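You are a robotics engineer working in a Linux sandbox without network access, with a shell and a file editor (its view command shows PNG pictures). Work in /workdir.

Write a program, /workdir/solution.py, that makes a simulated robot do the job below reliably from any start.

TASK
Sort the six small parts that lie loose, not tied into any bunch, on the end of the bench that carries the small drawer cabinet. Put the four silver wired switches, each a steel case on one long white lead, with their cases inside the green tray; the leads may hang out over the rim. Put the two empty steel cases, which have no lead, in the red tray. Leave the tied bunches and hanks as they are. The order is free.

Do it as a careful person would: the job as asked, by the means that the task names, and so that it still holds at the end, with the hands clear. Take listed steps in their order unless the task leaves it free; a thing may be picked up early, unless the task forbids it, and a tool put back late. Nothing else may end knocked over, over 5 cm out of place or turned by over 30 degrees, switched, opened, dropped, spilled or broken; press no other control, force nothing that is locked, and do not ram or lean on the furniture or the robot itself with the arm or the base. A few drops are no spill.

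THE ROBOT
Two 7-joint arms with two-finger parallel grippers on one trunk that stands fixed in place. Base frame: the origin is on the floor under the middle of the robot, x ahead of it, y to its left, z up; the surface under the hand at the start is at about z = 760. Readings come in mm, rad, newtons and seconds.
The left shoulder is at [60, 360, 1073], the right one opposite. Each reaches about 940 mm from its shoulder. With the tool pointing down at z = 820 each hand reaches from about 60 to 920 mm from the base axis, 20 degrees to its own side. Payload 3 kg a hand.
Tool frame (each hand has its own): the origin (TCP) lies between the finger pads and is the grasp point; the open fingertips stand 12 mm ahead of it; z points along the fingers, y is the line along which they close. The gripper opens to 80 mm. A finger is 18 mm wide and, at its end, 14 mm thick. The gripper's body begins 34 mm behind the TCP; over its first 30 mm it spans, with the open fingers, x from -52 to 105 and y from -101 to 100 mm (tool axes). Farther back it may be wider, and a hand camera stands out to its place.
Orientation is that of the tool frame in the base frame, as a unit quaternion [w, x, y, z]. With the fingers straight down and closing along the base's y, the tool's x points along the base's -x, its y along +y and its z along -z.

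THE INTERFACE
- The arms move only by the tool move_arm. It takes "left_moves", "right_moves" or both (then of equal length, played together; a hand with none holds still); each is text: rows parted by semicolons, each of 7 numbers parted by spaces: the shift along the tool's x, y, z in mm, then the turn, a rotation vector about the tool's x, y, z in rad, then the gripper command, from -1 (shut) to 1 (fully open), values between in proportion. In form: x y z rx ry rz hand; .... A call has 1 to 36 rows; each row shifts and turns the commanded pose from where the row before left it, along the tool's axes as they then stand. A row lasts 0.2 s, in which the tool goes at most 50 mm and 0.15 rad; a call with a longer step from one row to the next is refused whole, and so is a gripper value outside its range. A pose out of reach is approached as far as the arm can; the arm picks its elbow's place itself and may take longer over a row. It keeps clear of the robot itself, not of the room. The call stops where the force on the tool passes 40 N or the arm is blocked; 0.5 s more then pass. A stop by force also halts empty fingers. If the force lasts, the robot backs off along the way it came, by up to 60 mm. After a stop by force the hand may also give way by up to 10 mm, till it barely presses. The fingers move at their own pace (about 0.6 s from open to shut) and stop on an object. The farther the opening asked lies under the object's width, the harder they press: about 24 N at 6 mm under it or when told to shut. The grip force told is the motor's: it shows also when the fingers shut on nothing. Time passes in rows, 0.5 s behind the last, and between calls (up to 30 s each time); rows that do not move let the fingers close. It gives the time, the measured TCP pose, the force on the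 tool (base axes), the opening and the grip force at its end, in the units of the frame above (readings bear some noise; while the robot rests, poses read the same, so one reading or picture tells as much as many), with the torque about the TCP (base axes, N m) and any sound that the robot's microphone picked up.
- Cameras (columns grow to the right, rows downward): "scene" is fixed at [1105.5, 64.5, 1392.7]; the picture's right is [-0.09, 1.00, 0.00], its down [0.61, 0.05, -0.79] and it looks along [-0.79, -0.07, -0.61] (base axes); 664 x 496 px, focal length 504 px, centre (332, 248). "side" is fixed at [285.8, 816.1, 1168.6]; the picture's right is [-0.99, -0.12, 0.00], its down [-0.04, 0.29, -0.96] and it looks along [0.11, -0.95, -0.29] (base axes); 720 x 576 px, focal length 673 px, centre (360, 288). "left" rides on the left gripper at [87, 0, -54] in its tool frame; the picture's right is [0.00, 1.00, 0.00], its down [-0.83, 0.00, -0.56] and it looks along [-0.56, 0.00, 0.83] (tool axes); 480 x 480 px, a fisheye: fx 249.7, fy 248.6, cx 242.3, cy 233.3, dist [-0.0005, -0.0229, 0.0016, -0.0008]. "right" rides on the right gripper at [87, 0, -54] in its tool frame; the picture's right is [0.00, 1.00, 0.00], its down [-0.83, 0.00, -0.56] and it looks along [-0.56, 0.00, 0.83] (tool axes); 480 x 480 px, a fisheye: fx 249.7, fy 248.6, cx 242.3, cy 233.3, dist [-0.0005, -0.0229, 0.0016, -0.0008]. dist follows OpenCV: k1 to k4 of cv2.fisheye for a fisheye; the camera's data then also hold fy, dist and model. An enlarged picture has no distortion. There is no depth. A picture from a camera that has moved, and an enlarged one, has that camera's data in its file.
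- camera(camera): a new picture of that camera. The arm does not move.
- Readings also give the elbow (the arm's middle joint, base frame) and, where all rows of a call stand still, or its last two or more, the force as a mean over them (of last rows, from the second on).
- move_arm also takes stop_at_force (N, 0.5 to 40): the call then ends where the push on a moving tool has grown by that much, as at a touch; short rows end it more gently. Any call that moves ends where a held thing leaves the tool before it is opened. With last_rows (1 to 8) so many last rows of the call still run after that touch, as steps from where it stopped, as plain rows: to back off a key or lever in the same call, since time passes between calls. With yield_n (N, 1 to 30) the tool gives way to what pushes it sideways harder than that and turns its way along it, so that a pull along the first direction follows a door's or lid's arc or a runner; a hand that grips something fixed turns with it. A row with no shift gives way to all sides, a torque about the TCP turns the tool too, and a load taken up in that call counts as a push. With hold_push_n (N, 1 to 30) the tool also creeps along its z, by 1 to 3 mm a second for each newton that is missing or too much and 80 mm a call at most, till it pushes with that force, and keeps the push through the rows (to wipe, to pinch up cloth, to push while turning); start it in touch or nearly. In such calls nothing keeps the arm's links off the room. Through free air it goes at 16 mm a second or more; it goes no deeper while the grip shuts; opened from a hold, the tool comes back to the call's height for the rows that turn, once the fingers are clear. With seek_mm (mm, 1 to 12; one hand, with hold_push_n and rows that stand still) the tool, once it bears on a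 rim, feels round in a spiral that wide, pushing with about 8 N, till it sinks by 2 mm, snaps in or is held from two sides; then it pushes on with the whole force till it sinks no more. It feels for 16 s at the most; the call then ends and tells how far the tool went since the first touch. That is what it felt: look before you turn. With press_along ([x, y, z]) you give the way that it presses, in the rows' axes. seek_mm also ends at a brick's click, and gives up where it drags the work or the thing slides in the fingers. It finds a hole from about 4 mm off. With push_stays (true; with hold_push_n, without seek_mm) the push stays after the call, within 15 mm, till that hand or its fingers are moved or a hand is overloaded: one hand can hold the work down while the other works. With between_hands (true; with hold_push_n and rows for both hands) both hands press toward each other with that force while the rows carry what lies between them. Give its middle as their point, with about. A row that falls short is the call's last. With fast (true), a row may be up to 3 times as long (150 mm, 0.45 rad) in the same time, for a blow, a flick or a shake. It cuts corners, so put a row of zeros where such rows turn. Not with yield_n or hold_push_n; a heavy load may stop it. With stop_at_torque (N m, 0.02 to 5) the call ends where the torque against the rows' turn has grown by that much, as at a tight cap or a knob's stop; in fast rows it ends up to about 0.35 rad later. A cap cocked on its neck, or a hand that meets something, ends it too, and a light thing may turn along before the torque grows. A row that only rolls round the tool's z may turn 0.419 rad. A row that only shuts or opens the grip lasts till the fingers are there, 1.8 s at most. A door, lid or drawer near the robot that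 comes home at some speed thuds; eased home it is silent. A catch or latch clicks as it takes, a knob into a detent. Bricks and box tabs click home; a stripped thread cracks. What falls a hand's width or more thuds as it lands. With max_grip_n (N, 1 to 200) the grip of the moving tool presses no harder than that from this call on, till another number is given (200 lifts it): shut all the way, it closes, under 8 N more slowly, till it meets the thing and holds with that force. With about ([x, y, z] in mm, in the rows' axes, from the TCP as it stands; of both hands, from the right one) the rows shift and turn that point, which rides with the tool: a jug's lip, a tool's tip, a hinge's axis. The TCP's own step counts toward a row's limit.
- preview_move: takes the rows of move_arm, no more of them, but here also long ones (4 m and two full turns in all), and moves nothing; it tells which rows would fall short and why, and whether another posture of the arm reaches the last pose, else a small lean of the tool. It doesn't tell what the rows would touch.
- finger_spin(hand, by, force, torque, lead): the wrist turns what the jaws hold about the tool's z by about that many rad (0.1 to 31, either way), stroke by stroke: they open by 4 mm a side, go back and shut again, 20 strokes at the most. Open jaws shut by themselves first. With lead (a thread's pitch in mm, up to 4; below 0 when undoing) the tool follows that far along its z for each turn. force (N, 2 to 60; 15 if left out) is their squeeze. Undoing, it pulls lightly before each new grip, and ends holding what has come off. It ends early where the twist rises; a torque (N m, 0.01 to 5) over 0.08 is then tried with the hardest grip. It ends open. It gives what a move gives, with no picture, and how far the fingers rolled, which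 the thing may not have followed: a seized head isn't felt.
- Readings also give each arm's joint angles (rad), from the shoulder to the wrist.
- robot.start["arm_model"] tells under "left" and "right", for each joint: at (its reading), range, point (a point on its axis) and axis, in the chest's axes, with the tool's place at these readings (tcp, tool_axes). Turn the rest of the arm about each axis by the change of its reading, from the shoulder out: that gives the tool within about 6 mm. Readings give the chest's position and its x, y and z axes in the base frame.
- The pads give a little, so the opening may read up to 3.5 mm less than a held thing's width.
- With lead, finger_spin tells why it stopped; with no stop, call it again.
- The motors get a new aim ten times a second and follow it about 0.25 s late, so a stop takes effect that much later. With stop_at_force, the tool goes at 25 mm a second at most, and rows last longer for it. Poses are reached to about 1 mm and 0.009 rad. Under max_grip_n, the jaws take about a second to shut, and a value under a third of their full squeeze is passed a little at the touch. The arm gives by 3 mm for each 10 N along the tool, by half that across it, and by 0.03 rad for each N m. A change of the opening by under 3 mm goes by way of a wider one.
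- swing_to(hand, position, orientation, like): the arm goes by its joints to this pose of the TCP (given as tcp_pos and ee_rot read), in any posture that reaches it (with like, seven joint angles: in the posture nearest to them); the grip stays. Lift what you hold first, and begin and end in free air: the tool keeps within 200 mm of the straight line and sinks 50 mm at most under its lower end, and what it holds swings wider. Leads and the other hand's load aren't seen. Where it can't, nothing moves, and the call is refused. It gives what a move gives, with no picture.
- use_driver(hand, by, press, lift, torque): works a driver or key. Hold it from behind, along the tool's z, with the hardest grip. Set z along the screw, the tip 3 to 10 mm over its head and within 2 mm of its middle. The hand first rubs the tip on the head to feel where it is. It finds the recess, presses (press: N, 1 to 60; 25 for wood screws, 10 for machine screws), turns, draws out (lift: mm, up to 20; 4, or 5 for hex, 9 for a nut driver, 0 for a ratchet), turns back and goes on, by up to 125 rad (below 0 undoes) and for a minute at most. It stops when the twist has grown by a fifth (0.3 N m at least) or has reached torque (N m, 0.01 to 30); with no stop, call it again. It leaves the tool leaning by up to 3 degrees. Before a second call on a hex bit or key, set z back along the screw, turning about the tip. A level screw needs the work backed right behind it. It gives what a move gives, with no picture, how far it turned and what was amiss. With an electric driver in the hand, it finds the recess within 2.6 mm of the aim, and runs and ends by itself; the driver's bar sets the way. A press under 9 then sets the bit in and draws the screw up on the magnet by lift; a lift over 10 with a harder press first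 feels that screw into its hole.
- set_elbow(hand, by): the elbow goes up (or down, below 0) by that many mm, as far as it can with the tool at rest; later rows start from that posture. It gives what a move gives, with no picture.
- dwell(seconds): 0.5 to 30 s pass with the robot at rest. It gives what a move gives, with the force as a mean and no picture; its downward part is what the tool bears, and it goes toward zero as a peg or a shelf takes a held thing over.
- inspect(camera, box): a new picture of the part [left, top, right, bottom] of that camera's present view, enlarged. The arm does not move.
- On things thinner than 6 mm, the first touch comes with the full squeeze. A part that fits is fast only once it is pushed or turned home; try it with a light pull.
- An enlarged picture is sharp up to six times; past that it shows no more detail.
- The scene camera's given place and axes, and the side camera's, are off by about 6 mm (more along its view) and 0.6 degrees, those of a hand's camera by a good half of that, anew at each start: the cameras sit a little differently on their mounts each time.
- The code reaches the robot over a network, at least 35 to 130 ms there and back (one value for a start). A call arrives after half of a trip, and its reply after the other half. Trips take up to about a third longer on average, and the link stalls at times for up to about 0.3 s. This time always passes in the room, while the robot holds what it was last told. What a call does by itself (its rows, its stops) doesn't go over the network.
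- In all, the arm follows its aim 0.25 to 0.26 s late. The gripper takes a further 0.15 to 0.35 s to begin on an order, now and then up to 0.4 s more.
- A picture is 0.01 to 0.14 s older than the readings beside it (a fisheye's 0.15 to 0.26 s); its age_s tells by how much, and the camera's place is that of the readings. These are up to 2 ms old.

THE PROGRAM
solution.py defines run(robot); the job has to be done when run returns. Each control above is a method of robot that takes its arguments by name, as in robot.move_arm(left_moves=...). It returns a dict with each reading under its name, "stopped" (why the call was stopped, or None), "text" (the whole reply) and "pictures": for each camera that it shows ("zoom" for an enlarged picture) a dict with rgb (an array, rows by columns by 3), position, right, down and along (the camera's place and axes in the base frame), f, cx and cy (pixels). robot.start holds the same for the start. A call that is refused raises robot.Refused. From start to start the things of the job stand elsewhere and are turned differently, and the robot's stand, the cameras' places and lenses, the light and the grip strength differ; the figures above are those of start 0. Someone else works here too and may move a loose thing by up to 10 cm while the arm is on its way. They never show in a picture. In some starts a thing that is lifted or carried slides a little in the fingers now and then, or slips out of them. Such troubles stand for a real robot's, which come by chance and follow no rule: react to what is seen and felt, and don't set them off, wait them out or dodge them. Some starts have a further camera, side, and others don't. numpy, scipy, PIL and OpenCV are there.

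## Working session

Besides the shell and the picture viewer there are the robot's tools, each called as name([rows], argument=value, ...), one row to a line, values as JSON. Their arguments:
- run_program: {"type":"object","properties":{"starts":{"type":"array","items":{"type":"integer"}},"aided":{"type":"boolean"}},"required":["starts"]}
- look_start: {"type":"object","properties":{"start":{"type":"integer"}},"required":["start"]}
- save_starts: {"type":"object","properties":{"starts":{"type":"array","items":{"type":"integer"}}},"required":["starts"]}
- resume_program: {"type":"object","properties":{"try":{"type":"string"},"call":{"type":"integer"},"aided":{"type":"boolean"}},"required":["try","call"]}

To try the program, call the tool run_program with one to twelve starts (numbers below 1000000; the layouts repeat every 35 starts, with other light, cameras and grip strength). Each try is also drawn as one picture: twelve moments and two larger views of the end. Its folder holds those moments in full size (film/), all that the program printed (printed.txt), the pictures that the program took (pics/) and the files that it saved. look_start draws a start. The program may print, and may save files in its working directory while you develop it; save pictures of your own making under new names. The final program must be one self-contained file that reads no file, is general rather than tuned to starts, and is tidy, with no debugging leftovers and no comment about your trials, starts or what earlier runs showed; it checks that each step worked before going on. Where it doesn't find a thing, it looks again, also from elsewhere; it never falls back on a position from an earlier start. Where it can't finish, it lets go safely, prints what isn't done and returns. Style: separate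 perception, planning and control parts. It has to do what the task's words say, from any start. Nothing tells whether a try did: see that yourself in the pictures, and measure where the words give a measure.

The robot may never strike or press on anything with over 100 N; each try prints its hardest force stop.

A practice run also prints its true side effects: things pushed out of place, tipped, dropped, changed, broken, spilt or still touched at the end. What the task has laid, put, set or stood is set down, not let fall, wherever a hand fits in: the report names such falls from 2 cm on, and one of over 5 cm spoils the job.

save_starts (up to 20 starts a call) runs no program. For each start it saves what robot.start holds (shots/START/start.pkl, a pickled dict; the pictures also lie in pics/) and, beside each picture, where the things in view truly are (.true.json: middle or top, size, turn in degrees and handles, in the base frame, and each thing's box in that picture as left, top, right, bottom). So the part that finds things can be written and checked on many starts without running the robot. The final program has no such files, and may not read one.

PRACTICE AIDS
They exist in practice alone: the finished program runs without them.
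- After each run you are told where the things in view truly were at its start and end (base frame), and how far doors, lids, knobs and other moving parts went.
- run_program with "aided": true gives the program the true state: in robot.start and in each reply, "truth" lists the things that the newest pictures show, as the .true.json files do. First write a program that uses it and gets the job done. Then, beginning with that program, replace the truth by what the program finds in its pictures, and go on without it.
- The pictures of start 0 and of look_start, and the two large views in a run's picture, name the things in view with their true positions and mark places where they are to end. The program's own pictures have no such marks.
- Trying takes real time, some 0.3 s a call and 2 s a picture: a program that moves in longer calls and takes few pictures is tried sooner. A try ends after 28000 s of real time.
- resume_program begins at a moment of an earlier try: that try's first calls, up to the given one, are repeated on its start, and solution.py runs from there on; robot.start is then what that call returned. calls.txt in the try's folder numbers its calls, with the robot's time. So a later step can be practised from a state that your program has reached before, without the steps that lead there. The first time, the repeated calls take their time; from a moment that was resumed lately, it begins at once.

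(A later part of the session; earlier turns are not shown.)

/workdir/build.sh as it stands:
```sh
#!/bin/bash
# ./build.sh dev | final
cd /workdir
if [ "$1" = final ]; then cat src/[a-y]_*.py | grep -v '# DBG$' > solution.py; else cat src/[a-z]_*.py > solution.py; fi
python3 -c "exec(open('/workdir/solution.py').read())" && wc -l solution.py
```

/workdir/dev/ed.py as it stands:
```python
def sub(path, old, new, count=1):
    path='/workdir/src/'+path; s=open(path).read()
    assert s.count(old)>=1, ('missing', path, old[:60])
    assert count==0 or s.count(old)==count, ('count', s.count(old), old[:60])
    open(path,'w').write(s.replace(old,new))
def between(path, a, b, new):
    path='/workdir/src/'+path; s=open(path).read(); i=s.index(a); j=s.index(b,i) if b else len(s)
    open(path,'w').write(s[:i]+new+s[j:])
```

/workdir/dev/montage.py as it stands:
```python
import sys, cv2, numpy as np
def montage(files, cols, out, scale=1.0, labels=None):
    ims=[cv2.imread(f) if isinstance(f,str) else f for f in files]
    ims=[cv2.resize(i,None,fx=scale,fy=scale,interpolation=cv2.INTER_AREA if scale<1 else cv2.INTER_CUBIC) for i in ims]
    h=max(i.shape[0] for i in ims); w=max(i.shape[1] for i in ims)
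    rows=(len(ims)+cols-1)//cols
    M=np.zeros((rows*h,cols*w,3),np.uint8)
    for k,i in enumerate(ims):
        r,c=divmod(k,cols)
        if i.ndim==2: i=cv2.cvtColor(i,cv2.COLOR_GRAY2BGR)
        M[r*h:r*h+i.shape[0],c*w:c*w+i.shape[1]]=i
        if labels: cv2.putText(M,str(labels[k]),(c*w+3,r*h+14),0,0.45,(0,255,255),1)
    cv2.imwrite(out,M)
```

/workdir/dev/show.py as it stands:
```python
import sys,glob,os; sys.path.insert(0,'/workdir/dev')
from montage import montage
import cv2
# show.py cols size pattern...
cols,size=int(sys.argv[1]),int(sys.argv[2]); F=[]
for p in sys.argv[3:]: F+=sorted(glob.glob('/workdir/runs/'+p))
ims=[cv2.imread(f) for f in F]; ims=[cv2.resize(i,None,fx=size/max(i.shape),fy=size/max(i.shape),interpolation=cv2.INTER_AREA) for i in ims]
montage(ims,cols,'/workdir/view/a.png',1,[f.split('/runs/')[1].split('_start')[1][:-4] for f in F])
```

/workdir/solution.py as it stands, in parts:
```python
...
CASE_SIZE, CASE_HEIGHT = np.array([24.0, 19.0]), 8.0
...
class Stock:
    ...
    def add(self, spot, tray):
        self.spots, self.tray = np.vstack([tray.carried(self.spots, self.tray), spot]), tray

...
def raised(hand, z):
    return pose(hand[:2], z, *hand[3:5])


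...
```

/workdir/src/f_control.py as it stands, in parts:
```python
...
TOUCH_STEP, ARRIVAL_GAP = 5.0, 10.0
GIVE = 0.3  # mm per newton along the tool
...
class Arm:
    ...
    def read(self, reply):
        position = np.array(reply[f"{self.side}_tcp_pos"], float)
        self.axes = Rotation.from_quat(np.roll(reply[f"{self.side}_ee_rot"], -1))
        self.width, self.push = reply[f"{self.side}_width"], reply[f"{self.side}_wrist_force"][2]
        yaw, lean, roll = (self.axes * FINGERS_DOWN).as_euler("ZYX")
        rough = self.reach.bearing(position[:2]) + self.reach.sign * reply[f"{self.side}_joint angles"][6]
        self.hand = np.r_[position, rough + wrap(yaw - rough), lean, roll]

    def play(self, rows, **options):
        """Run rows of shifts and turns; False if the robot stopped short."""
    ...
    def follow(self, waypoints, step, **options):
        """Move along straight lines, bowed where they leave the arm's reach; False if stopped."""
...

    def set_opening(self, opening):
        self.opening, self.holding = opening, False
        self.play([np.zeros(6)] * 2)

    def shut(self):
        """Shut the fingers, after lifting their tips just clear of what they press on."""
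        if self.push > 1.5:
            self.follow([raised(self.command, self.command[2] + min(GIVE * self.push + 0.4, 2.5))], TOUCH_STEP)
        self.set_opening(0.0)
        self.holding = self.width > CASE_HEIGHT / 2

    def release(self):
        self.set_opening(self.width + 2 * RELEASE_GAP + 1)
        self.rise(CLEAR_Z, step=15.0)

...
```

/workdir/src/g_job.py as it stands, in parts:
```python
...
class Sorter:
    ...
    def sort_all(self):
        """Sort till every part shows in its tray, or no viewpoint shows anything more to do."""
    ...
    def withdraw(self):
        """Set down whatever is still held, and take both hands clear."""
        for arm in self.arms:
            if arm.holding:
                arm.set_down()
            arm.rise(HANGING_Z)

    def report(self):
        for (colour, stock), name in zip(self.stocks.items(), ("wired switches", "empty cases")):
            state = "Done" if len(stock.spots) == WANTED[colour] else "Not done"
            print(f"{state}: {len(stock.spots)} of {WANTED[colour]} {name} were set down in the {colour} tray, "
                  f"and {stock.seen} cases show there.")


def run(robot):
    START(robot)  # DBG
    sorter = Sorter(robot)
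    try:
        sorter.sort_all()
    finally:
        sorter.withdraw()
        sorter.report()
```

run_program(starts=[37,38,39,42,43,44,45,46], aided=true)

```text
start 37: the program ran to its end; ended at 402 s after 251 calls; force stops 0; side effects: none; picture: runs/018_start37/film.png
truly, at the start (base frame, mm): steel case middle [622.0, -62.0, 764.0], turned -179.0 degrees; red parts tray top [335.0, -11.0, 763.0], turned -5.0 degrees; steel case middle [530.0, 8.0, 764.0], turned 53.0 degrees; wired switch middle [568.0, 211.0, 764.0], turned -168.0 degrees; green parts tray top [335.0, 176.0, 763.0], turned -84.0 degrees; wired switch middle [474.0, 56.0, 764.0], turned 78.0 degrees; wired switch middle [228.0, 141.0, 764.0], turned -25.0 degrees; wired switch middle [544.0, 102.0, 766.0], turned 159.0 degrees; switch lead middle [491.0, -67.0, 776.0]; switch lead middle [452.0, -85.0, 767.0]; thin green wire hank middle [721.0, -238.0, 772.0], turned -90.0 degrees; switch lead middle [574.0, 26.0, 763.0]; long switch bunch middle [607.0, -293.0, 780.0], turned -90.0 degrees; long switch bunch middle [704.0, -358.0, 786.0], turned -90.0 degrees; parts tray middle [335.0, 176.0, 780.0], turned -84.0 degrees; long switch bunch middle [599.0, -399.0, 779.0], turned -90.0 degrees
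truly, at the end (base frame, mm): steel case middle [332.0, 12.0, 768.0], turned 170.0 degrees; red parts tray top [335.0, -11.0, 763.0], turned -5.0 degrees; steel case middle [339.0, -30.0, 768.0], turned -9.0 degrees; wired switch middle [289.0, 182.0, 769.0], turned -74.0 degrees; green parts tray top [335.0, 178.0, 763.0], turned -84.0 degrees; wired switch middle [334.0, 210.0, 773.0], turned 158.0 degrees; wired switch middle [366.0, 154.0, 774.0], turned -25.0 degrees; wired switch middle [344.0, 168.0, 769.0], turned -87.0 degrees; green cord middle [417.0, -620.0, 810.0]; white sleeve bunch middle [439.0, -646.0, 817.0], turned -76.0 degrees; parts tray middle [335.0, -11.0, 780.0], turned -5.0 degrees; switch lead middle [466.0, 155.0, 787.0]; long switch bunch middle [574.0, -482.0, 777.0], turned -90.0 degrees; switch lead middle [376.0, 191.0, 795.0]; green cord middle [530.0, -590.0, 777.0]; long switch bunch middle [590.0, -592.0, 781.0], turned -90.0 degrees
Done: 4 of 4 wired switches were set down in the green tray, and 4 cases show there.
Done: 2 of 2 empty cases were set down in the red tray, and 2 cases show there.

start 38: the program ran to its end; ended at 375 s after 234 calls; force stops 0; side effects: none; picture: runs/018_start38/film.png
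truly, at the start (base frame, mm): steel case middle [650.0, -68.0, 764.0], turned -125.0 degrees; red parts tray top [387.0, -60.0, 763.0], turned -10.0 degrees; steel case middle [730.0, -60.0, 764.0], turned -48.0 degrees; wired switch middle [549.0, 104.0, 764.0], turned -158.0 degrees; green parts tray top [327.0, 145.0, 763.0], turned -172.0 degrees; wired switch middle [501.0, 104.0, 764.0], turned 157.0 degrees; wired switch middle [431.0, 253.0, 764.0], turned 168.0 degrees; wired switch middle [553.0, -60.0, 764.0], turned -166.0 degrees; switch lead middle [605.0, -223.0, 785.0]; thin green wire hank middle [721.0, -238.0, 772.0], turned -90.0 degrees; parts tray middle [327.0, 145.0, 780.0], turned -172.0 degrees; switch lead middle [558.0, -78.0, 772.0]; long switch bunch middle [607.0, -293.0, 780.0], turned -90.0 degrees; long switch bunch middle [704.0, -358.0, 786.0], turned -90.0 degrees; switch lead middle [454.0, 68.0, 763.0]; switch lead middle [499.0, -82.0, 768.0]
truly, at the end (base frame, mm): steel case middle [398.0, -88.0, 768.0], turned 171.0 degrees; red parts tray top [387.0, -60.0, 763.0], turned -10.0 degrees; steel case middle [404.0, -36.0, 768.0], turned -9.0 degrees; wired switch middle [344.0, 133.0, 774.0], turned -13.0 degrees; green parts tray top [329.0, 148.0, 763.0], turned -172.0 degrees; wired switch middle [310.0, 193.0, 769.0], turned -174.0 degrees; wired switch middle [279.0, 140.0, 769.0], turned -83.0 degrees; wired switch middle [310.0, 136.0, 774.0], turned -83.0 degrees; green cord middle [417.0, -620.0, 810.0]; white sleeve bunch middle [439.0, -646.0, 817.0], turned -76.0 degrees; switch lead middle [410.0, 44.0, 794.0]; parts tray middle [387.0, -60.0, 780.0], turned -10.0 degrees; long switch bunch middle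 [574.0, -482.0, 777.0], turned -90.0 degrees; switch lead middle [482.0, 117.0, 788.0]; green cord middle [530.0, -590.0, 777.0]; long switch bunch middle [590.0, -592.0, 781.0], turned -90.0 degrees
truly, parts that move: third right small parts cabinet drawer slides from 0 (shut) to 125 (open) mm: 0 at the start, 0 to 0 on the way, 0 at the end; second right small parts cabinet drawer slides from 0 (shut) to 125 (open) mm: 0 at the start, 0 to 0 on the way, 0 at the end; bottom right small parts cabinet drawer slides from 0 (shut) to 125 (open) mm: 0 at the start, 0 to 0 on the way, 0 at the end
Done: 4 of 4 wired switches were set down in the green tray, and 4 cases show there.
Done: 2 of 2 empty cases were set down in the red tray, and 2 cases show there.

start 39: the program ran to its end; ended at 493 s after 319 calls; force stops 0; side effects: none; picture: runs/018_start39/film.png
truly, at the start (base frame, mm): steel case middle [668.0, 140.0, 764.0], turned -141.0 degrees; red parts tray top [370.0, -11.0, 763.0], turned 82.0 degrees; steel case middle [618.0, 8.0, 764.0], turned 90.0 degrees; wired switch middle [433.0, 216.0, 764.0], turned -179.0 degrees; green parts tray top [317.0, 180.0, 763.0], turned 117.0 degrees; wired switch middle [506.0, 2.0, 764.0], turned -144.0 degrees; wired switch middle [436.0, 117.0, 764.0], turned -176.0 degrees; wired switch middle [547.0, 194.0, 766.0], turned -94.0 degrees; parts tray middle [370.0, -11.0, 780.0], turned 82.0 degrees; switch lead middle [467.0, -70.0, 768.0]; switch lead middle [450.0, 32.0, 765.0]; parts tray middle [317.0, 180.0, 780.0], turned 117.0 degrees; switch lead middle [526.0, -176.0, 774.0]; switch lead middle [722.0, 193.0, 771.0]; long switch bunch middle [607.0, -292.0, 780.0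], turned -90.0 degrees
truly, at the end (base frame, mm): steel case middle [341.0, -20.0, 768.0], turned -96.0 degrees; red parts tray top [370.0, -13.0, 763.0], turned 82.0 degrees; steel case middle [398.0, -6.0, 768.0], turned 83.0 degrees; wired switch middle [290.0, 144.0, 770.0], turned -62.0 degrees; green parts tray top [317.0, 180.0, 763.0], turned 117.0 degrees; wired switch middle [311.0, 196.0, 771.0], turned -129.0 degrees; wired switch middle [309.0, 193.0, 778.0], turned -125.0 degrees; wired switch middle [304.0, 243.0, 776.0], turned -159.0 degrees; green cord middle [417.0, -620.0, 810.0]; switch lead middle [355.0, 29.0, 799.0]; white sleeve bunch middle [439.0, -646.0, 817.0], turned -76.0 degrees; switch lead middle [472.0, 105.0, 786.0]; parts tray middle [370.0, -13.0, 780.0], turned 82.0 degrees; switch lead middle [316.0, 68.0, 789.0]; long switch bunch middle [574.0, -482.0, 777.0], turned -90.0 degrees; green cord middle [530.0, -590.0, 777.0]
truly, parts that move: third second small parts cabinet drawer slides from 0 (shut) to 125 (open) mm: 0 at the start, 0 to 0 on the way, 0 at the end; second second small parts cabinet drawer slides from 0 (shut) to 125 (open) mm: 0 at the start, 0 to 0 on the way, 0 at the end; third third small parts cabinet drawer slides from 0 (shut) to 125 (open) mm: 0 at the start, 0 to 0 on the way, 0 at the end; second third small parts cabinet drawer slides from 0 (shut) to 125 (open) mm: 0 at the start, 0 to 0 on the way, 0 at the end
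Looking again: no part lies where one was seen.
Done: 4 of 4 wired switches were set down in the green tray, and 3 cases show there.
Done: 2 of 2 empty cases were set down in the red tray, and 2 cases show there.

start 42: the program ran to its end; ended at 364 s after 225 calls; force stops 0; side effects: none; picture: runs/018_start42/film.png
truly, at the start (base frame, mm): steel case middle [544.0, -73.0, 764.0], turned -72.0 degrees; red parts tray top [300.0, -104.0, 763.0], turned 174.0 degrees; steel case middle [544.0, -177.0, 764.0], turned -64.0 degrees; wired switch middle [528.0, 84.0, 764.0], turned -23.0 degrees; green parts tray top [355.0, 93.0, 763.0], turned 159.0 degrees; wired switch middle [528.0, 30.0, 764.0], turned 33.0 degrees; wired switch middle [417.0, -74.0, 764.0], turned -118.0 degrees; wired switch middle [430.0, -12.0, 764.0], turned -4.0 degrees; switch lead middle [499.0, -227.0, 768.0]; long switch bunch middle [607.0, -393.0, 780.0], turned -90.0 degrees; switch lead middle [429.0, 149.0, 772.0]; switch lead middle [604.0, 19.0, 763.0]; thin green wire hank middle [721.0, -338.0, 772.0], turned -90.0 degrees; long switch bunch middle [599.0, -499.0, 779.0], turned -90.0 degrees; long switch bunch middle [704.0, -458.0, 786.0], turned -90.0 degrees; switch lead middle [479.0, -41.0, 765.0]
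truly, at the end (base frame, mm): steel case middle [286.0, -129.0, 768.0], turned -3.0 degrees; red parts tray top [300.0, -104.0, 763.0], turned 174.0 degrees; steel case middle [286.0, -76.0, 768.0], turned -4.0 degrees; wired switch middle [395.0, 71.0, 774.0], turned 70.0 degrees; green parts tray top [355.0, 93.0, 763.0], turned 159.0 degrees; wired switch middle [331.0, 108.0, 768.0], turned -143.0 degrees; wired switch middle [303.0, 110.0, 770.0], turned -107.0 degrees; wired switch middle [368.0, 67.0, 769.0], turned -19.0 degrees; switch lead middle [406.0, -26.0, 786.0]; parts tray middle [300.0, -104.0, 780.0], turned 174.0 degrees; green cord middle [417.0, -720.0, 810.0]; long switch bunch middle [574.0, -582.0, 777.0], turned -90.0 degrees; long switch bunch middle [599.0, -499.0, 779.0], turned -90.0 degrees; white sleeve bunch middle [439.0, -746.0, 817.0], turned -76.0 degrees; parts tray middle [355.0, 93.0, 780.0], turned 159.0 degrees; long switch bunch middle [607.0, -393.0, 780.0], turned -90.0 degrees
Done: 4 of 4 wired switches were set down in the green tray, and 4 cases show there.
Done: 2 of 2 empty cases were set down in the red tray, and 2 cases show there.

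start 43: the program ran to its end; ended at 362 s after 225 calls; force stops 0; side effects: none; picture: runs/018_start43/film.png
truly, at the start (base frame, mm): steel case middle [746.0, 155.0, 764.0], turned 125.0 degrees; red parts tray top [374.0, -2.0, 763.0], turned -77.0 degrees; steel case middle [765.0, 45.0, 764.0], turned -23.0 degrees; wired switch middle [548.0, 114.0, 764.0], turned -113.0 degrees; green parts tray top [375.0, 224.0, 763.0], turned -39.0 degrees; wired switch middle [627.0, 18.0, 764.0], turned 68.0 degrees; wired switch middle [550.0, 188.0, 764.0], turned -49.0 degrees; wired switch middle [520.0, -40.0, 764.0], turned -162.0 degrees; switch lead middle [585.0, -198.0, 781.0]; switch lead middle [566.0, -100.0, 769.0]; switch lead middle [585.0, -40.0, 766.0]; thin green wire hank middle [771.0, -237.0, 772.0], turned -90.0 degrees; long switch bunch middle [657.0, -292.0, 780.0], turned -90.0 degrees; parts tray middle [375.0, 224.0, 780.0], turned -39.0 degrees; switch lead middle [631.0, 125.0, 765.0]; long switch bunch middle [754.0, -358.0, 786.0], turned -90.0 degrees
truly, at the end (base frame, mm): steel case middle [398.0, -5.0, 768.0], turned 101.0 degrees; red parts tray top [374.0, -2.0, 763.0], turned -77.0 degrees; steel case middle [352.0, -2.0, 768.0], turned -79.0 degrees; wired switch middle [413.0, 194.0, 769.0], turned 57.0 degrees; green parts tray top [376.0, 224.0, 763.0], turned -39.0 degrees; wired switch middle [382.0, 244.0, 774.0], turned 140.0 degrees; wired switch middle [343.0, 210.0, 768.0], turned -41.0 degrees; wired switch middle [354.0, 242.0, 768.0], turned -149.0 degrees; green cord middle [467.0, -620.0, 810.0]; switch lead middle [446.0, 100.0, 795.0]; white sleeve bunch middle [489.0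, -646.0, 817.0], turned -76.0 degrees; parts tray middle [374.0, -2.0, 780.0], turned -77.0 degrees; switch lead middle [470.0, 145.0, 786.0]; switch lead middle [437.0, 162.0, 781.0]; long switch bunch middle [624.0, -482.0, 777.0], turned -90.0 degrees; green cord middle [580.0, -590.0, 777.0]
truly, parts that move: third left small parts cabinet drawer slides from 0 (shut) to 125 (open) mm: 0 at the start, 0 to 0 on the way, 0 at the end; second left small parts cabinet drawer slides from 0 (shut) to 125 (open) mm: 0 at the start, 0 to 0 on the way, 0 at the end; third second small parts cabinet drawer slides from 0 (shut) to 125 (open) mm: 0 at the start, 0 to 0 on the way, 0 at the end; second second small parts cabinet drawer slides from 0 (shut) to 125 (open) mm: 0 at the start, 0 to 0 on the way, 0 at the end; bottom left small parts cabinet drawer slides from 0 (shut) to 125 (open) mm: 0 at the start, 0 to 0 on the way, 0 at the end; top left small parts cabinet drawer slides from 0 (shut) to 125 (open) mm: 0 at the start, 0 to 0 on the way, 0 at the end; bottom second small parts cabinet drawer slides from 0 (shut) to 125 (open) mm: 0 at the start, 0 to 0 on the way, 0 at the end; third third small parts cabinet drawer slides from 0 (shut) to 125 (open) mm: 0 at the start, 0 to 0 on the way, 0 at the end
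Done: 4 of 4 wired switches were set down in the green tray, and 4 cases show there.
Done: 2 of 2 empty cases were set down in the red tray, and 2 cases show there.

start 44: the program ran to its end; ended at 407 s after 254 calls; force stops 0; side effects: none; picture: runs/018_start44/film.png
truly, at the start (base frame, mm): steel case middle [561.0, 15.0, 764.0], turned -145.0 degrees; red parts tray top [386.0, -61.0, 763.0], turned -127.0 degrees; steel case middle [762.0, -120.0, 764.0], turned -38.0 degrees; wired switch middle [566.0, 92.0, 764.0], turned 45.0 degrees; green parts tray top [307.0, 143.0, 763.0], turned -4.0 degrees; wired switch middle [550.0, -41.0, 764.0], turned -90.0 degrees; wired switch middle [561.0, -100.0, 764.0], turned -161.0 degrees; wired switch middle [626.0, 91.0, 765.0], turned 19.0 degrees; switch lead middle [565.0, 239.0, 743.0]; switch lead middle [569.0, -287.0, 772.0]; switch lead middle [516.0, 39.0, 762.0]; long switch bunch middle [657.0, -342.0, 780.0], turned -90.0 degrees; parts tray middle [307.0, 143.0, 780.0], turned -4.0 degrees; switch lead middle [613.0, -167.0, 770.0]; long switch bunch middle [649.0, -449.0, 779.0], turned -90.0 degrees; long switch bunch middle [754.0, -408.0, 786.0], turned -90.0 degrees
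truly, at the end (base frame, mm): steel case middle [400.0, -87.0, 768.0], turned 53.0 degrees; red parts tray top [386.0, -61.0, 763.0], turned -127.0 degrees; steel case middle [367.0, -41.0, 768.0], turned -128.0 degrees; wired switch middle [317.0, 168.0, 769.0], turned 155.0 degrees; green parts tray top [307.0, 143.0, 763.0], turned -4.0 degrees; wired switch middle [321.0, 106.0, 771.0], turned 9.0 degrees; wired switch middle [272.0, 143.0, 771.0], turned -104.0 degrees; wired switch middle [297.0, 137.0, 769.0], turned -97.0 degrees; green cord middle [467.0, -670.0, 810.0]; switch lead middle [427.0, 48.0, 783.0]; parts tray middle [386.0, -61.0, 780.0], turned -127.0 degrees; white sleeve bunch middle [489.0, -696.0, 817.0], turned -76.0 degrees; switch lead middle [468.0, 132.0, 782.0]; long switch bunch middle [624.0, -532.0, 777.0], turned -90.0 degrees; switch lead middle [395.0, 122.0, 767.0]; long switch bunch middle [640.0, -642.0, 781.0], turned -90.0 degrees
truly, parts that move: second right small parts cabinet drawer slides from 0 (shut) to 125 (open) mm: 0 at the start, 0 to 0 on the way, 0 at the end; third right small parts cabinet drawer slides from 0 (shut) to 125 (open) mm: 0 at the start, 0 to 0 on the way, 0 at the end; top right small parts cabinet drawer slides from 0 (shut) to 125 (open) mm: 0 at the start, 0 to 0 on the way, 0 at the end; bottom right small parts cabinet drawer slides from 0 (shut) to 125 (open) mm: 0 at the start, 0 to 0 on the way, 0 at the end
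Looking again: no part lies where one was seen.
Done: 4 of 4 wired switches were set down in the green tray, and 4 cases show there.
Done: 2 of 2 empty cases were set down in the red tray, and 2 cases show there.

start 45: the program ran to its end; ended at 452 s after 290 calls; force stops 1, the hardest at 40 N; side effects: none; picture: runs/018_start45/film.png
truly, at the start (base frame, mm): steel case middle [629.0, 36.0, 764.0], turned 1.0 degrees; red parts tray top [317.0, -5.0, 763.0], turned 2.0 degrees; steel case middle [589.0, 21.0, 764.0], turned -122.0 degrees; wired switch middle [483.0, 72.0, 764.0], turned -84.0 degrees; green parts tray top [306.0, 177.0, 763.0], turned 106.0 degrees; wired switch middle [519.0, 213.0, 764.0], turned 4.0 degrees; wired switch middle [475.0, -88.0, 764.0], turned -30.0 degrees; wired switch middle [568.0, 91.0, 765.0], turned 24.0 degrees; switch lead middle [492.0, 232.0, 746.0]; switch lead middle [576.0, 196.0, 761.0]; switch lead middle [550.0, -108.0, 763.0]; long switch bunch middle [607.0, -343.0, 780.0], turned -90.0 degrees; thin green wire hank middle [721.0, -288.0, 772.0], turned -90.0 degrees; parts tray middle [306.0, 177.0, 780.0], turned 106.0 degrees; switch lead middle [529.0, -46.0, 763.0]; long switch bunch middle [704.0, -408.0, 786.0], turned -90.0 degrees
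truly, at the end (base frame, mm): steel case middle [303.0, 21.0, 768.0], turned -86.0 degrees; red parts tray top [317.0, -5.0, 763.0], turned 2.0 degrees; steel case middle [327.0, -33.0, 768.0], turned -176.0 degrees; wired switch middle [285.0, 189.0, 772.0], turned -21.0 degrees; green parts tray top [306.0, 177.0, 763.0], turned 106.0 degrees; wired switch middle [326.0, 130.0, 771.0], turned 29.0 degrees; wired switch middle [302.0, 151.0, 768.0], turned 21.0 degrees; wired switch middle [309.0, 196.0, 776.0], turned -119.0 degrees; green cord middle [417.0, -670.0, 810.0]; parts tray middle [317.0, -5.0, 780.0], turned 2.0 degrees; white sleeve bunch middle [439.0, -696.0, 817.0], turned -76.0 degrees; switch lead middle [391.0, 141.0, 781.0]; long switch bunch middle [574.0, -532.0, 777.0], turned -90.0 degrees; switch lead middle [466.0, 109.0, 773.0]; switch lead middle [405.0, 167.0, 780.0]; long switch bunch middle [599.0, -449.0, 779.0], turned -90.0 degrees
truly, parts that move: third third small parts cabinet drawer slides from 0 (shut) to 125 (open) mm: 0 at the start, 0 to 0 on the way, 0 at the end
Done: 4 of 4 wired switches were set down in the green tray, and 3 cases show there.
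Done: 2 of 2 empty cases were set down in the red tray, and 2 cases show there.

start 46: the program ran to its end; ended at 433 s after 284 calls; force stops 0; side effects: none; picture: runs/018_start46/film.png
truly, at the start (base frame, mm): steel case middle [640.0, -3.0, 764.0], turned -100.0 degrees; red parts tray top [380.0, -104.0, 763.0], turned 82.0 degrees; steel case middle [728.0, -55.0, 764.0], turned 79.0 degrees; wired switch middle [559.0, 89.0, 764.0], turned -138.0 degrees; green parts tray top [323.0, 91.0, 763.0], turned 76.0 degrees; wired switch middle [390.0, 224.0, 764.0], turned 164.0 degrees; wired switch middle [518.0, -78.0, 764.0], turned -158.0 degrees; wired switch middle [509.0, -12.0, 766.0], turned 166.0 degrees; switch lead middle [536.0, -264.0, 773.0]; thin green wire hank middle [721.0, -287.0, 772.0], turned -90.0 degrees; long switch bunch middle [607.0, -342.0, 780.0], turned -90.0 degrees; switch lead middle [484.0, -186.0, 780.0]; long switch bunch middle [704.0, -408.0, 786.0], turned -90.0 degrees; long switch bunch middle [599.0, -449.0, 779.0], turned -90.0 degrees; switch lead middle [577.0, -83.0, 765.0]; switch lead middle [444.0, 46.0, 763.0]
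truly, at the end (base frame, mm): steel case middle [361.0, -103.0, 768.0], turned -100.0 degrees; red parts tray top [380.0, -104.0, 763.0], turned 82.0 degrees; steel case middle [405.0, -112.0, 768.0], turned 84.0 degrees; wired switch middle [327.0, 108.0, 780.0], turned -41.0 degrees; green parts tray top [325.0, 92.0, 763.0], turned 76.0 degrees; wired switch middle [286.0, 81.0, 768.0], turned -103.0 degrees; wired switch middle [308.0, 97.0, 772.0], turned -52.0 degrees; wired switch middle [334.0, 149.0, 777.0], turned 19.0 degrees; green cord middle [417.0, -670.0, 810.0]; parts tray middle [380.0, -104.0, 780.0], turned 82.0 degrees; white sleeve bunch middle [439.0, -696.0, 817.0], turned -76.0 degrees; switch lead middle [318.0, -35.0, 780.0]; long switch bunch middle [574.0, -532.0, 777.0], turned -90.0 degrees; long switch bunch middle [599.0, -449.0, 779.0], turned -90.0 degrees; green cord middle [530.0, -640.0, 777.0]; long switch bunch middle [590.0, -642.0, 781.0], turned -90.0 degrees
truly, parts that move: third third small parts cabinet drawer slides from 0 (shut) to 125 (open) mm: 0 at the start, 0 to 0 on the way, 0 at the end; second third small parts cabinet drawer slides from 0 (shut) to 125 (open) mm: 0 at the start, 0 to 0 on the way, 0 at the end; third right small parts cabinet drawer slides from 0 (shut) to 125 (open) mm: 0 at the start, 0 to 0 on the way, 0 at the end; second right small parts cabinet drawer slides from 0 (shut) to 125 (open) mm: 0 at the start, 0 to 0 on the way, 0 at the end; bottom right small parts cabinet drawer slides from 0 (shut) to 125 (open) mm: 0 at the start, 0 to 0 on the way, 0 at the end
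Done: 4 of 4 wired switches were set down in the green tray, and 3 cases show there.
Done: 2 of 2 empty cases were set down in the red tray, and 2 cases show there.
```

```bash
cd /workdir; grep -B4 -A3 "  stop" runs/018_start45/dbg.txt | cut -c1-220; echo; for s in 39 44; do grep -B8 -A2 SETBACK runs/018_start$s/dbg.txt | cut -c1-260; echo; done; grep -h picked runs/018*/dbg.txt | awk '{gsub(/[\[\]]/," "); printf "%s/%s/%s ", $5,$9,$10}'
```

```text
  186   picked [482.4   72.6  772.3    3.22   0.     0.  ] 23.4 -0.5
  194    tray error 2.8
  194 020 glance  | [302,182]g(-4,5,0d) 
  202   placed [294.5  198.2  776.3    4.15   0.     0.  ] 23.4
  203    stop right [294.7  198.1  776.2    4.15   0.     0.  ] 29.2 stopped in row 1 (right hand): the force on the tool passed its limit at 40 N (the readings are from after the stop); th []
  215 021 SURVEY r1.32[588,19]s(-1,-2,0d) g1.05[567,90]w(-1,-1,1d) g0.78[519,209]w(-0,-4,-1d) | [307,174]g(1,-3,-1d) [318,-6]r(1,-1,0d) 206 238
  215     truth s[303,21,768 t0] s[589,21,764 t0] w[289,192,774 t21] w[519,213,764 t1] w[305,152,768 t1] w[568,91,765 t6]
  224 022 tray r1.03[304,153]w(-1,1,-1d) r1.03[289,191]w(-0,-1,-1d) | [305,176]g(-1,-1,-0d) 

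  454 046 tray r1.45[397,-7]s(-1,-1,1d) r0.86[342,-20]s(1,-0,0d) | [369,-13]r(-1,0,-0d) 
  458 047 SURVEY r0.47[340,76]w(50,-68,62d) | [319,179]g(2,-1,-1d) [369,-13]r(-1,-0,0d) 205 288
  458     truth s[341,-20,768 t0] s[398,-6,768 t0] w[290,144,770 t16] w[311,196,771 t18] w[309,193,778 t18] w[304,243,776 t85]
  466 048 tray r1.09[309,193]w(-0,0,-1d) r0.84[292,146]w(2,2,-4d) | [317,180]g(-0,-0,-0d) 
  469 049 tray r1.45[397,-7]s(-1,-1,-0d) r0.85[342,-21]s(1,-1,-2d) | [369,-13]r(-1,0,0d) 
  469   costs [('r', [340.0, 76.0], 1.85)]
  472   examine [333.2  67. ] [ 9. 19.] score 0.30 grain 3.06 clarity 0.68
  472 050 close  |  
  472 SETBACK no part lies where one was seen
  476 051 SURVEY  | [319,177]g(2,-3,-1d) [370,-14]r(0,-1,0d) 205 288
  476     truth s[341,-20,768 t0] s[398,-6,768 t0] w[290,144,770 t16] w[311,196,771 t18] w[309,193,778 t18] w[304,243,776 t85]

  254   placed [325.7  163.7  778.2    1.08   0.     0.  ] 23.0
  261 026 SURVEY g1.00[547,-43]w(-3,-2,-3d) g0.82[557,-101]w(-4,-1,-1d) g0.50[354,70]w(56,-67,48d) | [306,141]g(-1,-2,0d) [384,-62]r(-2,-1,-0d) 251 240
  261     truth s[400,-87,768 t0] s[367,-41,768 t0] w[327,167,770 t12] w[550,-41,764 t1] w[561,-100,764 t0] w[298,137,770 t16]
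  270 027 tray r1.26[326,167]w(-1,-0,-2d) r0.90[298,138]w(0,1,-2d) | [307,142]g(-0,-1,-1d) 
  274 028 tray r1.45[399,-87]s(-1,0,-0d) r1.36[367,-41]s(0,-0,-1d) | [386,-61]r(-0,-0,-0d) 
  274   costs [('g', [547.0, -43.0], 1.05), ('g', [557.0, -101.0], 1.78), ('g', [354.0, 70.0], 0.25)]
  277   examine [359.   72.6] [24. 19.] score 0.32 grain 0.49 clarity 0.99
  277 029 close  |  
  277 SETBACK no part lies where one was seen
  281 030 SURVEY g0.84[555,-103]w(-6,-3,-1d) g0.84[546,-44]w(-4,-4,0d) | [307,139]g(-0,-4,-0d) [384,-63]r(-2,-2,-0d) 251 240
  281     truth s[400,-87,768 t0] s[367,-41,768 t0] w[327,167,770 t12] w[550,-41,764 t1] w[561,-100,764 t0] w[298,137,770 t16]

773./23.1/0.4 773.5/23.1/0.0 773.2/23.1/0.6 773.9/22.9/-0.1 773.5/23.0/1.0 774./22.9/0.7 773.3/23.2/0.2 772.4/23.7/-0.4 772.5/23.2/-0.1 772.3/23.1/-0.2 773.2/23.3/-0.1 772.4/23.2/0.3 772.7/23.2/0.1 773.4/23.1/-0.5 772.8/23.0/0.4 772.9/23.1/0.1 772.9/22.9/-0.2 772.6/22.7/-0.9 772.5/23.5/0.9 774.2/22.9/-0.8 773./23.1/-0.4 772.9/23.1/-0.6 773.4/23.3/-1.0 772.7/23.1/-0.6 773.8/23.2/0.4 772.2/23.4/0.2 772.5/23.4/0.0 773./23.3/0.8 772.2/23.4/3.1 772.2/23.3/0.4 773.2/23.4/0.4 774.1/23.4/-0.7 772.3/23.1/0.5 772.5/23.0/0.3 772.3/23.1/1.3 773.9/23.4/0.2 775./18.3/1.9 773.1/23.4/0.7 772.3/23.4/-0.5 773.6/23.6/2.1 773.9/23.3/-0.4 773.2/23.3/-0.7 773.5/23.6/1.1 774.1/23.2/0.7 772.5/23.0/0.2 772.3/23.0/-0.5 772.5/23.3/-0.7 773.1/23.2/-0.1 
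```

```bash
cd /workdir; for s in 37 38 39 42 43 44 45 46; do echo -n "$s"; grep -m1 truth runs/018_start$s/dbg.txt; done; python3 dev/show.py 4 330 '018_start39/d05[2]_tray*' '018_start45/d04[2]_*' '018_start46/d04[3]_*' '018_start38/d03[5]_*' '018_start39/d051*' '018_start45/d021*' '018_start46/d04[2]_*' '018_start38/d03[4]_*'
```

```text
37   25     truth s[622,-62,764 t0] s[530,8,764 t0] w[568,211,764 t1] w[474,56,764 t1] w[228,141,764 t0] w[544,102,766 t17]
38   25     truth s[650,-68,764 t0] s[730,-60,764 t0] w[549,104,764 t0] w[501,104,764 t1] w[431,253,764 t0] w[553,-60,764 t2]
39   25     truth s[668,140,764 t0] s[618,8,764 t0] w[433,216,764 t0] w[506,2,764 t1] w[436,117,764 t0] w[547,194,766 t14]
42   25     truth s[544,-73,764 t0] s[544,-177,764 t0] w[528,84,764 t1] w[528,30,764 t1] w[417,-74,764 t0] w[430,-12,764 t0]
43   26     truth s[746,155,764 t0] s[765,45,764 t0] w[548,114,764 t1] w[627,18,764 t1] w[550,188,764 t0] w[520,-40,764 t3]
44   24     truth s[561,15,764 t0] s[762,-120,764 t0] w[566,92,764 t1] w[550,-41,764 t1] w[561,-100,764 t0] w[626,91,765 t7]
45   25     truth s[629,36,764 t0] s[589,21,764 t0] w[483,72,764 t1] w[519,213,764 t1] w[475,-88,764 t0] w[568,91,765 t6]
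46   25     truth s[640,-3,764 t0] s[728,-55,764 t0] w[559,89,764 t1] w[390,224,764 t1] w[518,-78,764 t0] w[509,-12,766 t14]
```

View /workdir/view/a.png

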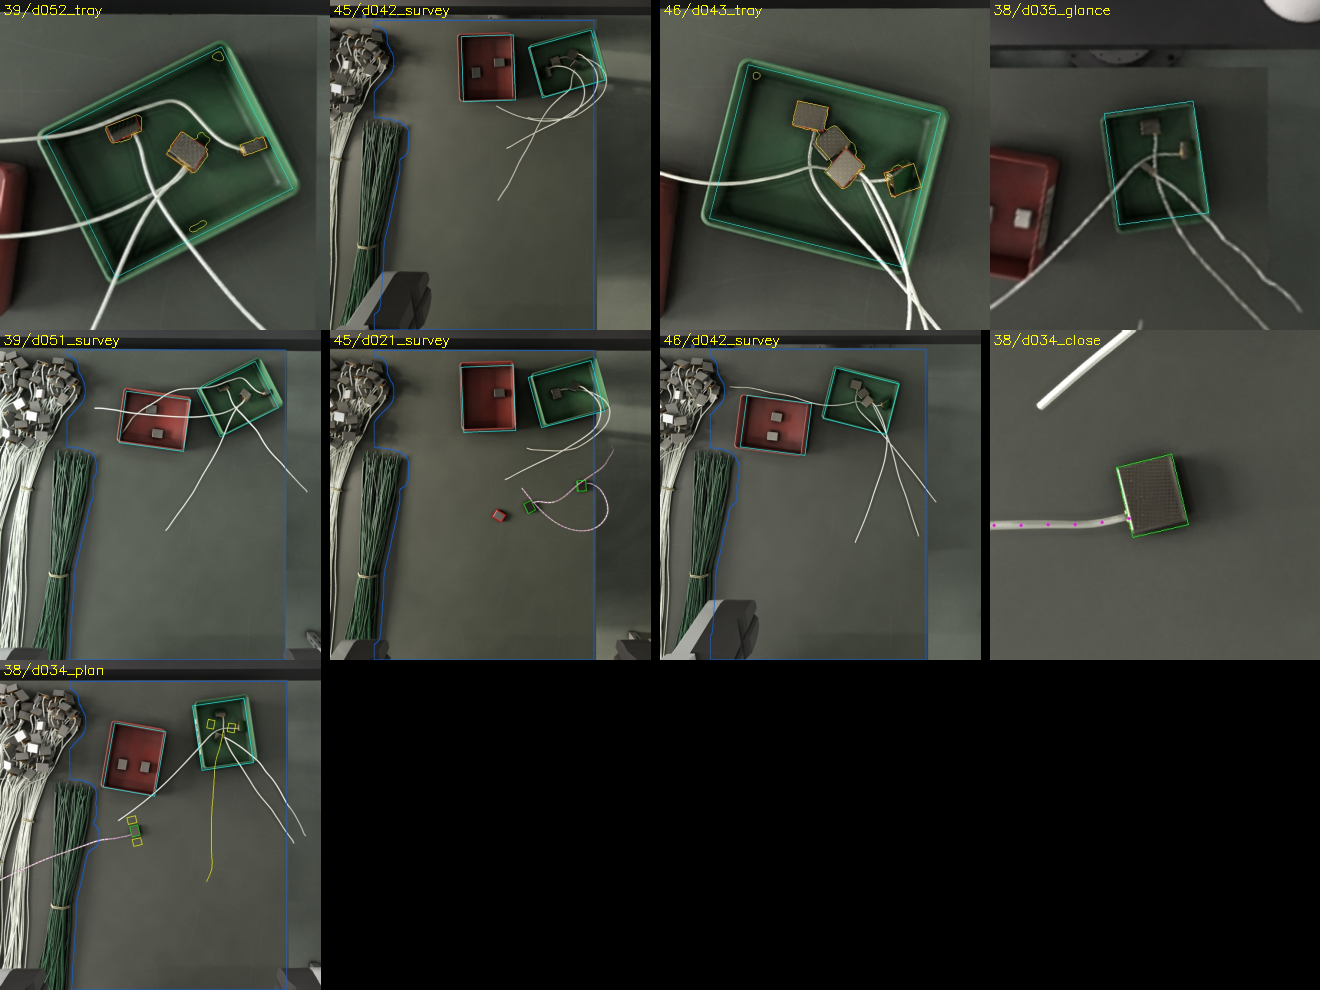

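```bash
cd /workdir; cat > /tmp/e.py <<'E'
exec(open('/workdir/dev/ed.py').read())
between('f_control.py', '    def set_opening(self, opening):', '    def release(self):', '''    def set_opening(self, opening):
        """Move the fingers, after lifting their tips just clear of what they press on."""
        if self.push > 1.5:
            self.follow([raised(self.command, self.command[2] + min(GIVE * self.push + 0.4, 2.5))], TOUCH_STEP)
        self.opening, self.holding = opening, False
        self.play([np.zeros(6)] * 2)

    def shut(self):
        self.set_opening(0.0)
        self.holding = self.width > CASE_HEIGHT / 2

''')
between('g_job.py', '''    try:
        sorter.sort_all()''', None, '''    try:
        sorter.sort_all()
    except Exception as error:
        print(f"Stopping early: {error!r}.")
        raise  # DBG
    sorter.withdraw()
    sorter.report()
''')
E
python3 /tmp/e.py; ./build.sh final; python3 -m pyflakes solution.py 2>&1 | head; python3 -m pycodestyle --max-line-length=120 solution.py 2>&1 | head; awk 'length>118{print FILENAME": "FNR": "length}' solution.py; grep -n -i "dbg\|debug\|start \|trial\|LOG\b" solution.py | head -20; tail -c 300 solution.py | cat -A | tail -5
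python3 - <<'E'
import ast,re
s=open('/workdir/solution.py').read(); t=ast.parse(s)
names=set()
for n in ast.walk(t):
    if isinstance(n,(ast.FunctionDef,ast.ClassDef)): names.add(n.name)
    if isinstance(n,ast.Name) and isinstance(n.ctx,ast.Store): names.add(n.id)
    if isinstance(n,ast.Attribute) and isinstance(n.ctx,ast.Store): names.add(n.attr)
    if isinstance(n,ast.alias): names.add(n.asname or n.name)
    if isinstance(n,ast.arg): names.add(n.arg)
print([n for n in names if len(re.findall(r'\b'+n+r'\b',s))<2])
print([ (n.name, n.end_lineno-n.lineno+1) for n in ast.walk(t) if isinstance(n,ast.FunctionDef) and n.end_lineno-n.lineno>24])
print([ n.name for n in ast.walk(t) if isinstance(n,(ast.FunctionDef,ast.ClassDef)) and not ast.get_docstring(n) and n.end_lineno-n.lineno>2])
E
```

```text
1205 solution.py
python3.13: No module named pyflakes
python3.13: No module named pycodestyle
solution.py: 486: 119
solution.py: 790: 122
231:        return np.log(self.rgb + 12)
240:        return np.log(np.maximum(pale, ground) / ground) / 0.7
395:    return start + way * (edges.min() if edges.size else outward.max())
507:    """Log ratio of the grain on a case's top to that around it. A switch is knurled, an empty case smooth."""
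514:    return np.log((np.median(grain[face]) + 1e-4) / (np.median(grain[around]) + 1e-4))
535:    """The lead whose start a close look has shown, traced on in the wide view; None for an empty case."""
538:    start = part.lead[:3] + guess.centre - part.centre
709:    def trial(skew, slide, gaps):
733:        trials = (trial(skew, slide, gaps) for slide in (0, -3, 3, -6, 6) for gaps in product((6, 3), repeat=2))
734:        best = min(trials, key=lambda grasp: grasp.cost)
1135:        start = arm.command
        sorter.sort_all()$
    except Exception as error:$
        print(f"Stopping early: {error!r}.")$
    sorter.withdraw()$
    sorter.report()$
['replace']
[('plan_grasps', 34), ('plan_placement', 33), ('choose', 27)]
['turned', 'resampled', 'find_bench', 'find_loose_parts', 'Scene', 'Grasp', 'Placement', 'run', '__init__', 'sample', 'morph', 'tinted', '__init__', 'edge_sums', 'fit_at', 'find_all', '__init__', 'trial', 'within_reach', '__init__', 'read', 'check_hold', 'park', 'top_view', '__init__', 'use', 'view_bench', 'view_tray', 'look_into', 'sort_next', 'pick', 'report']
```

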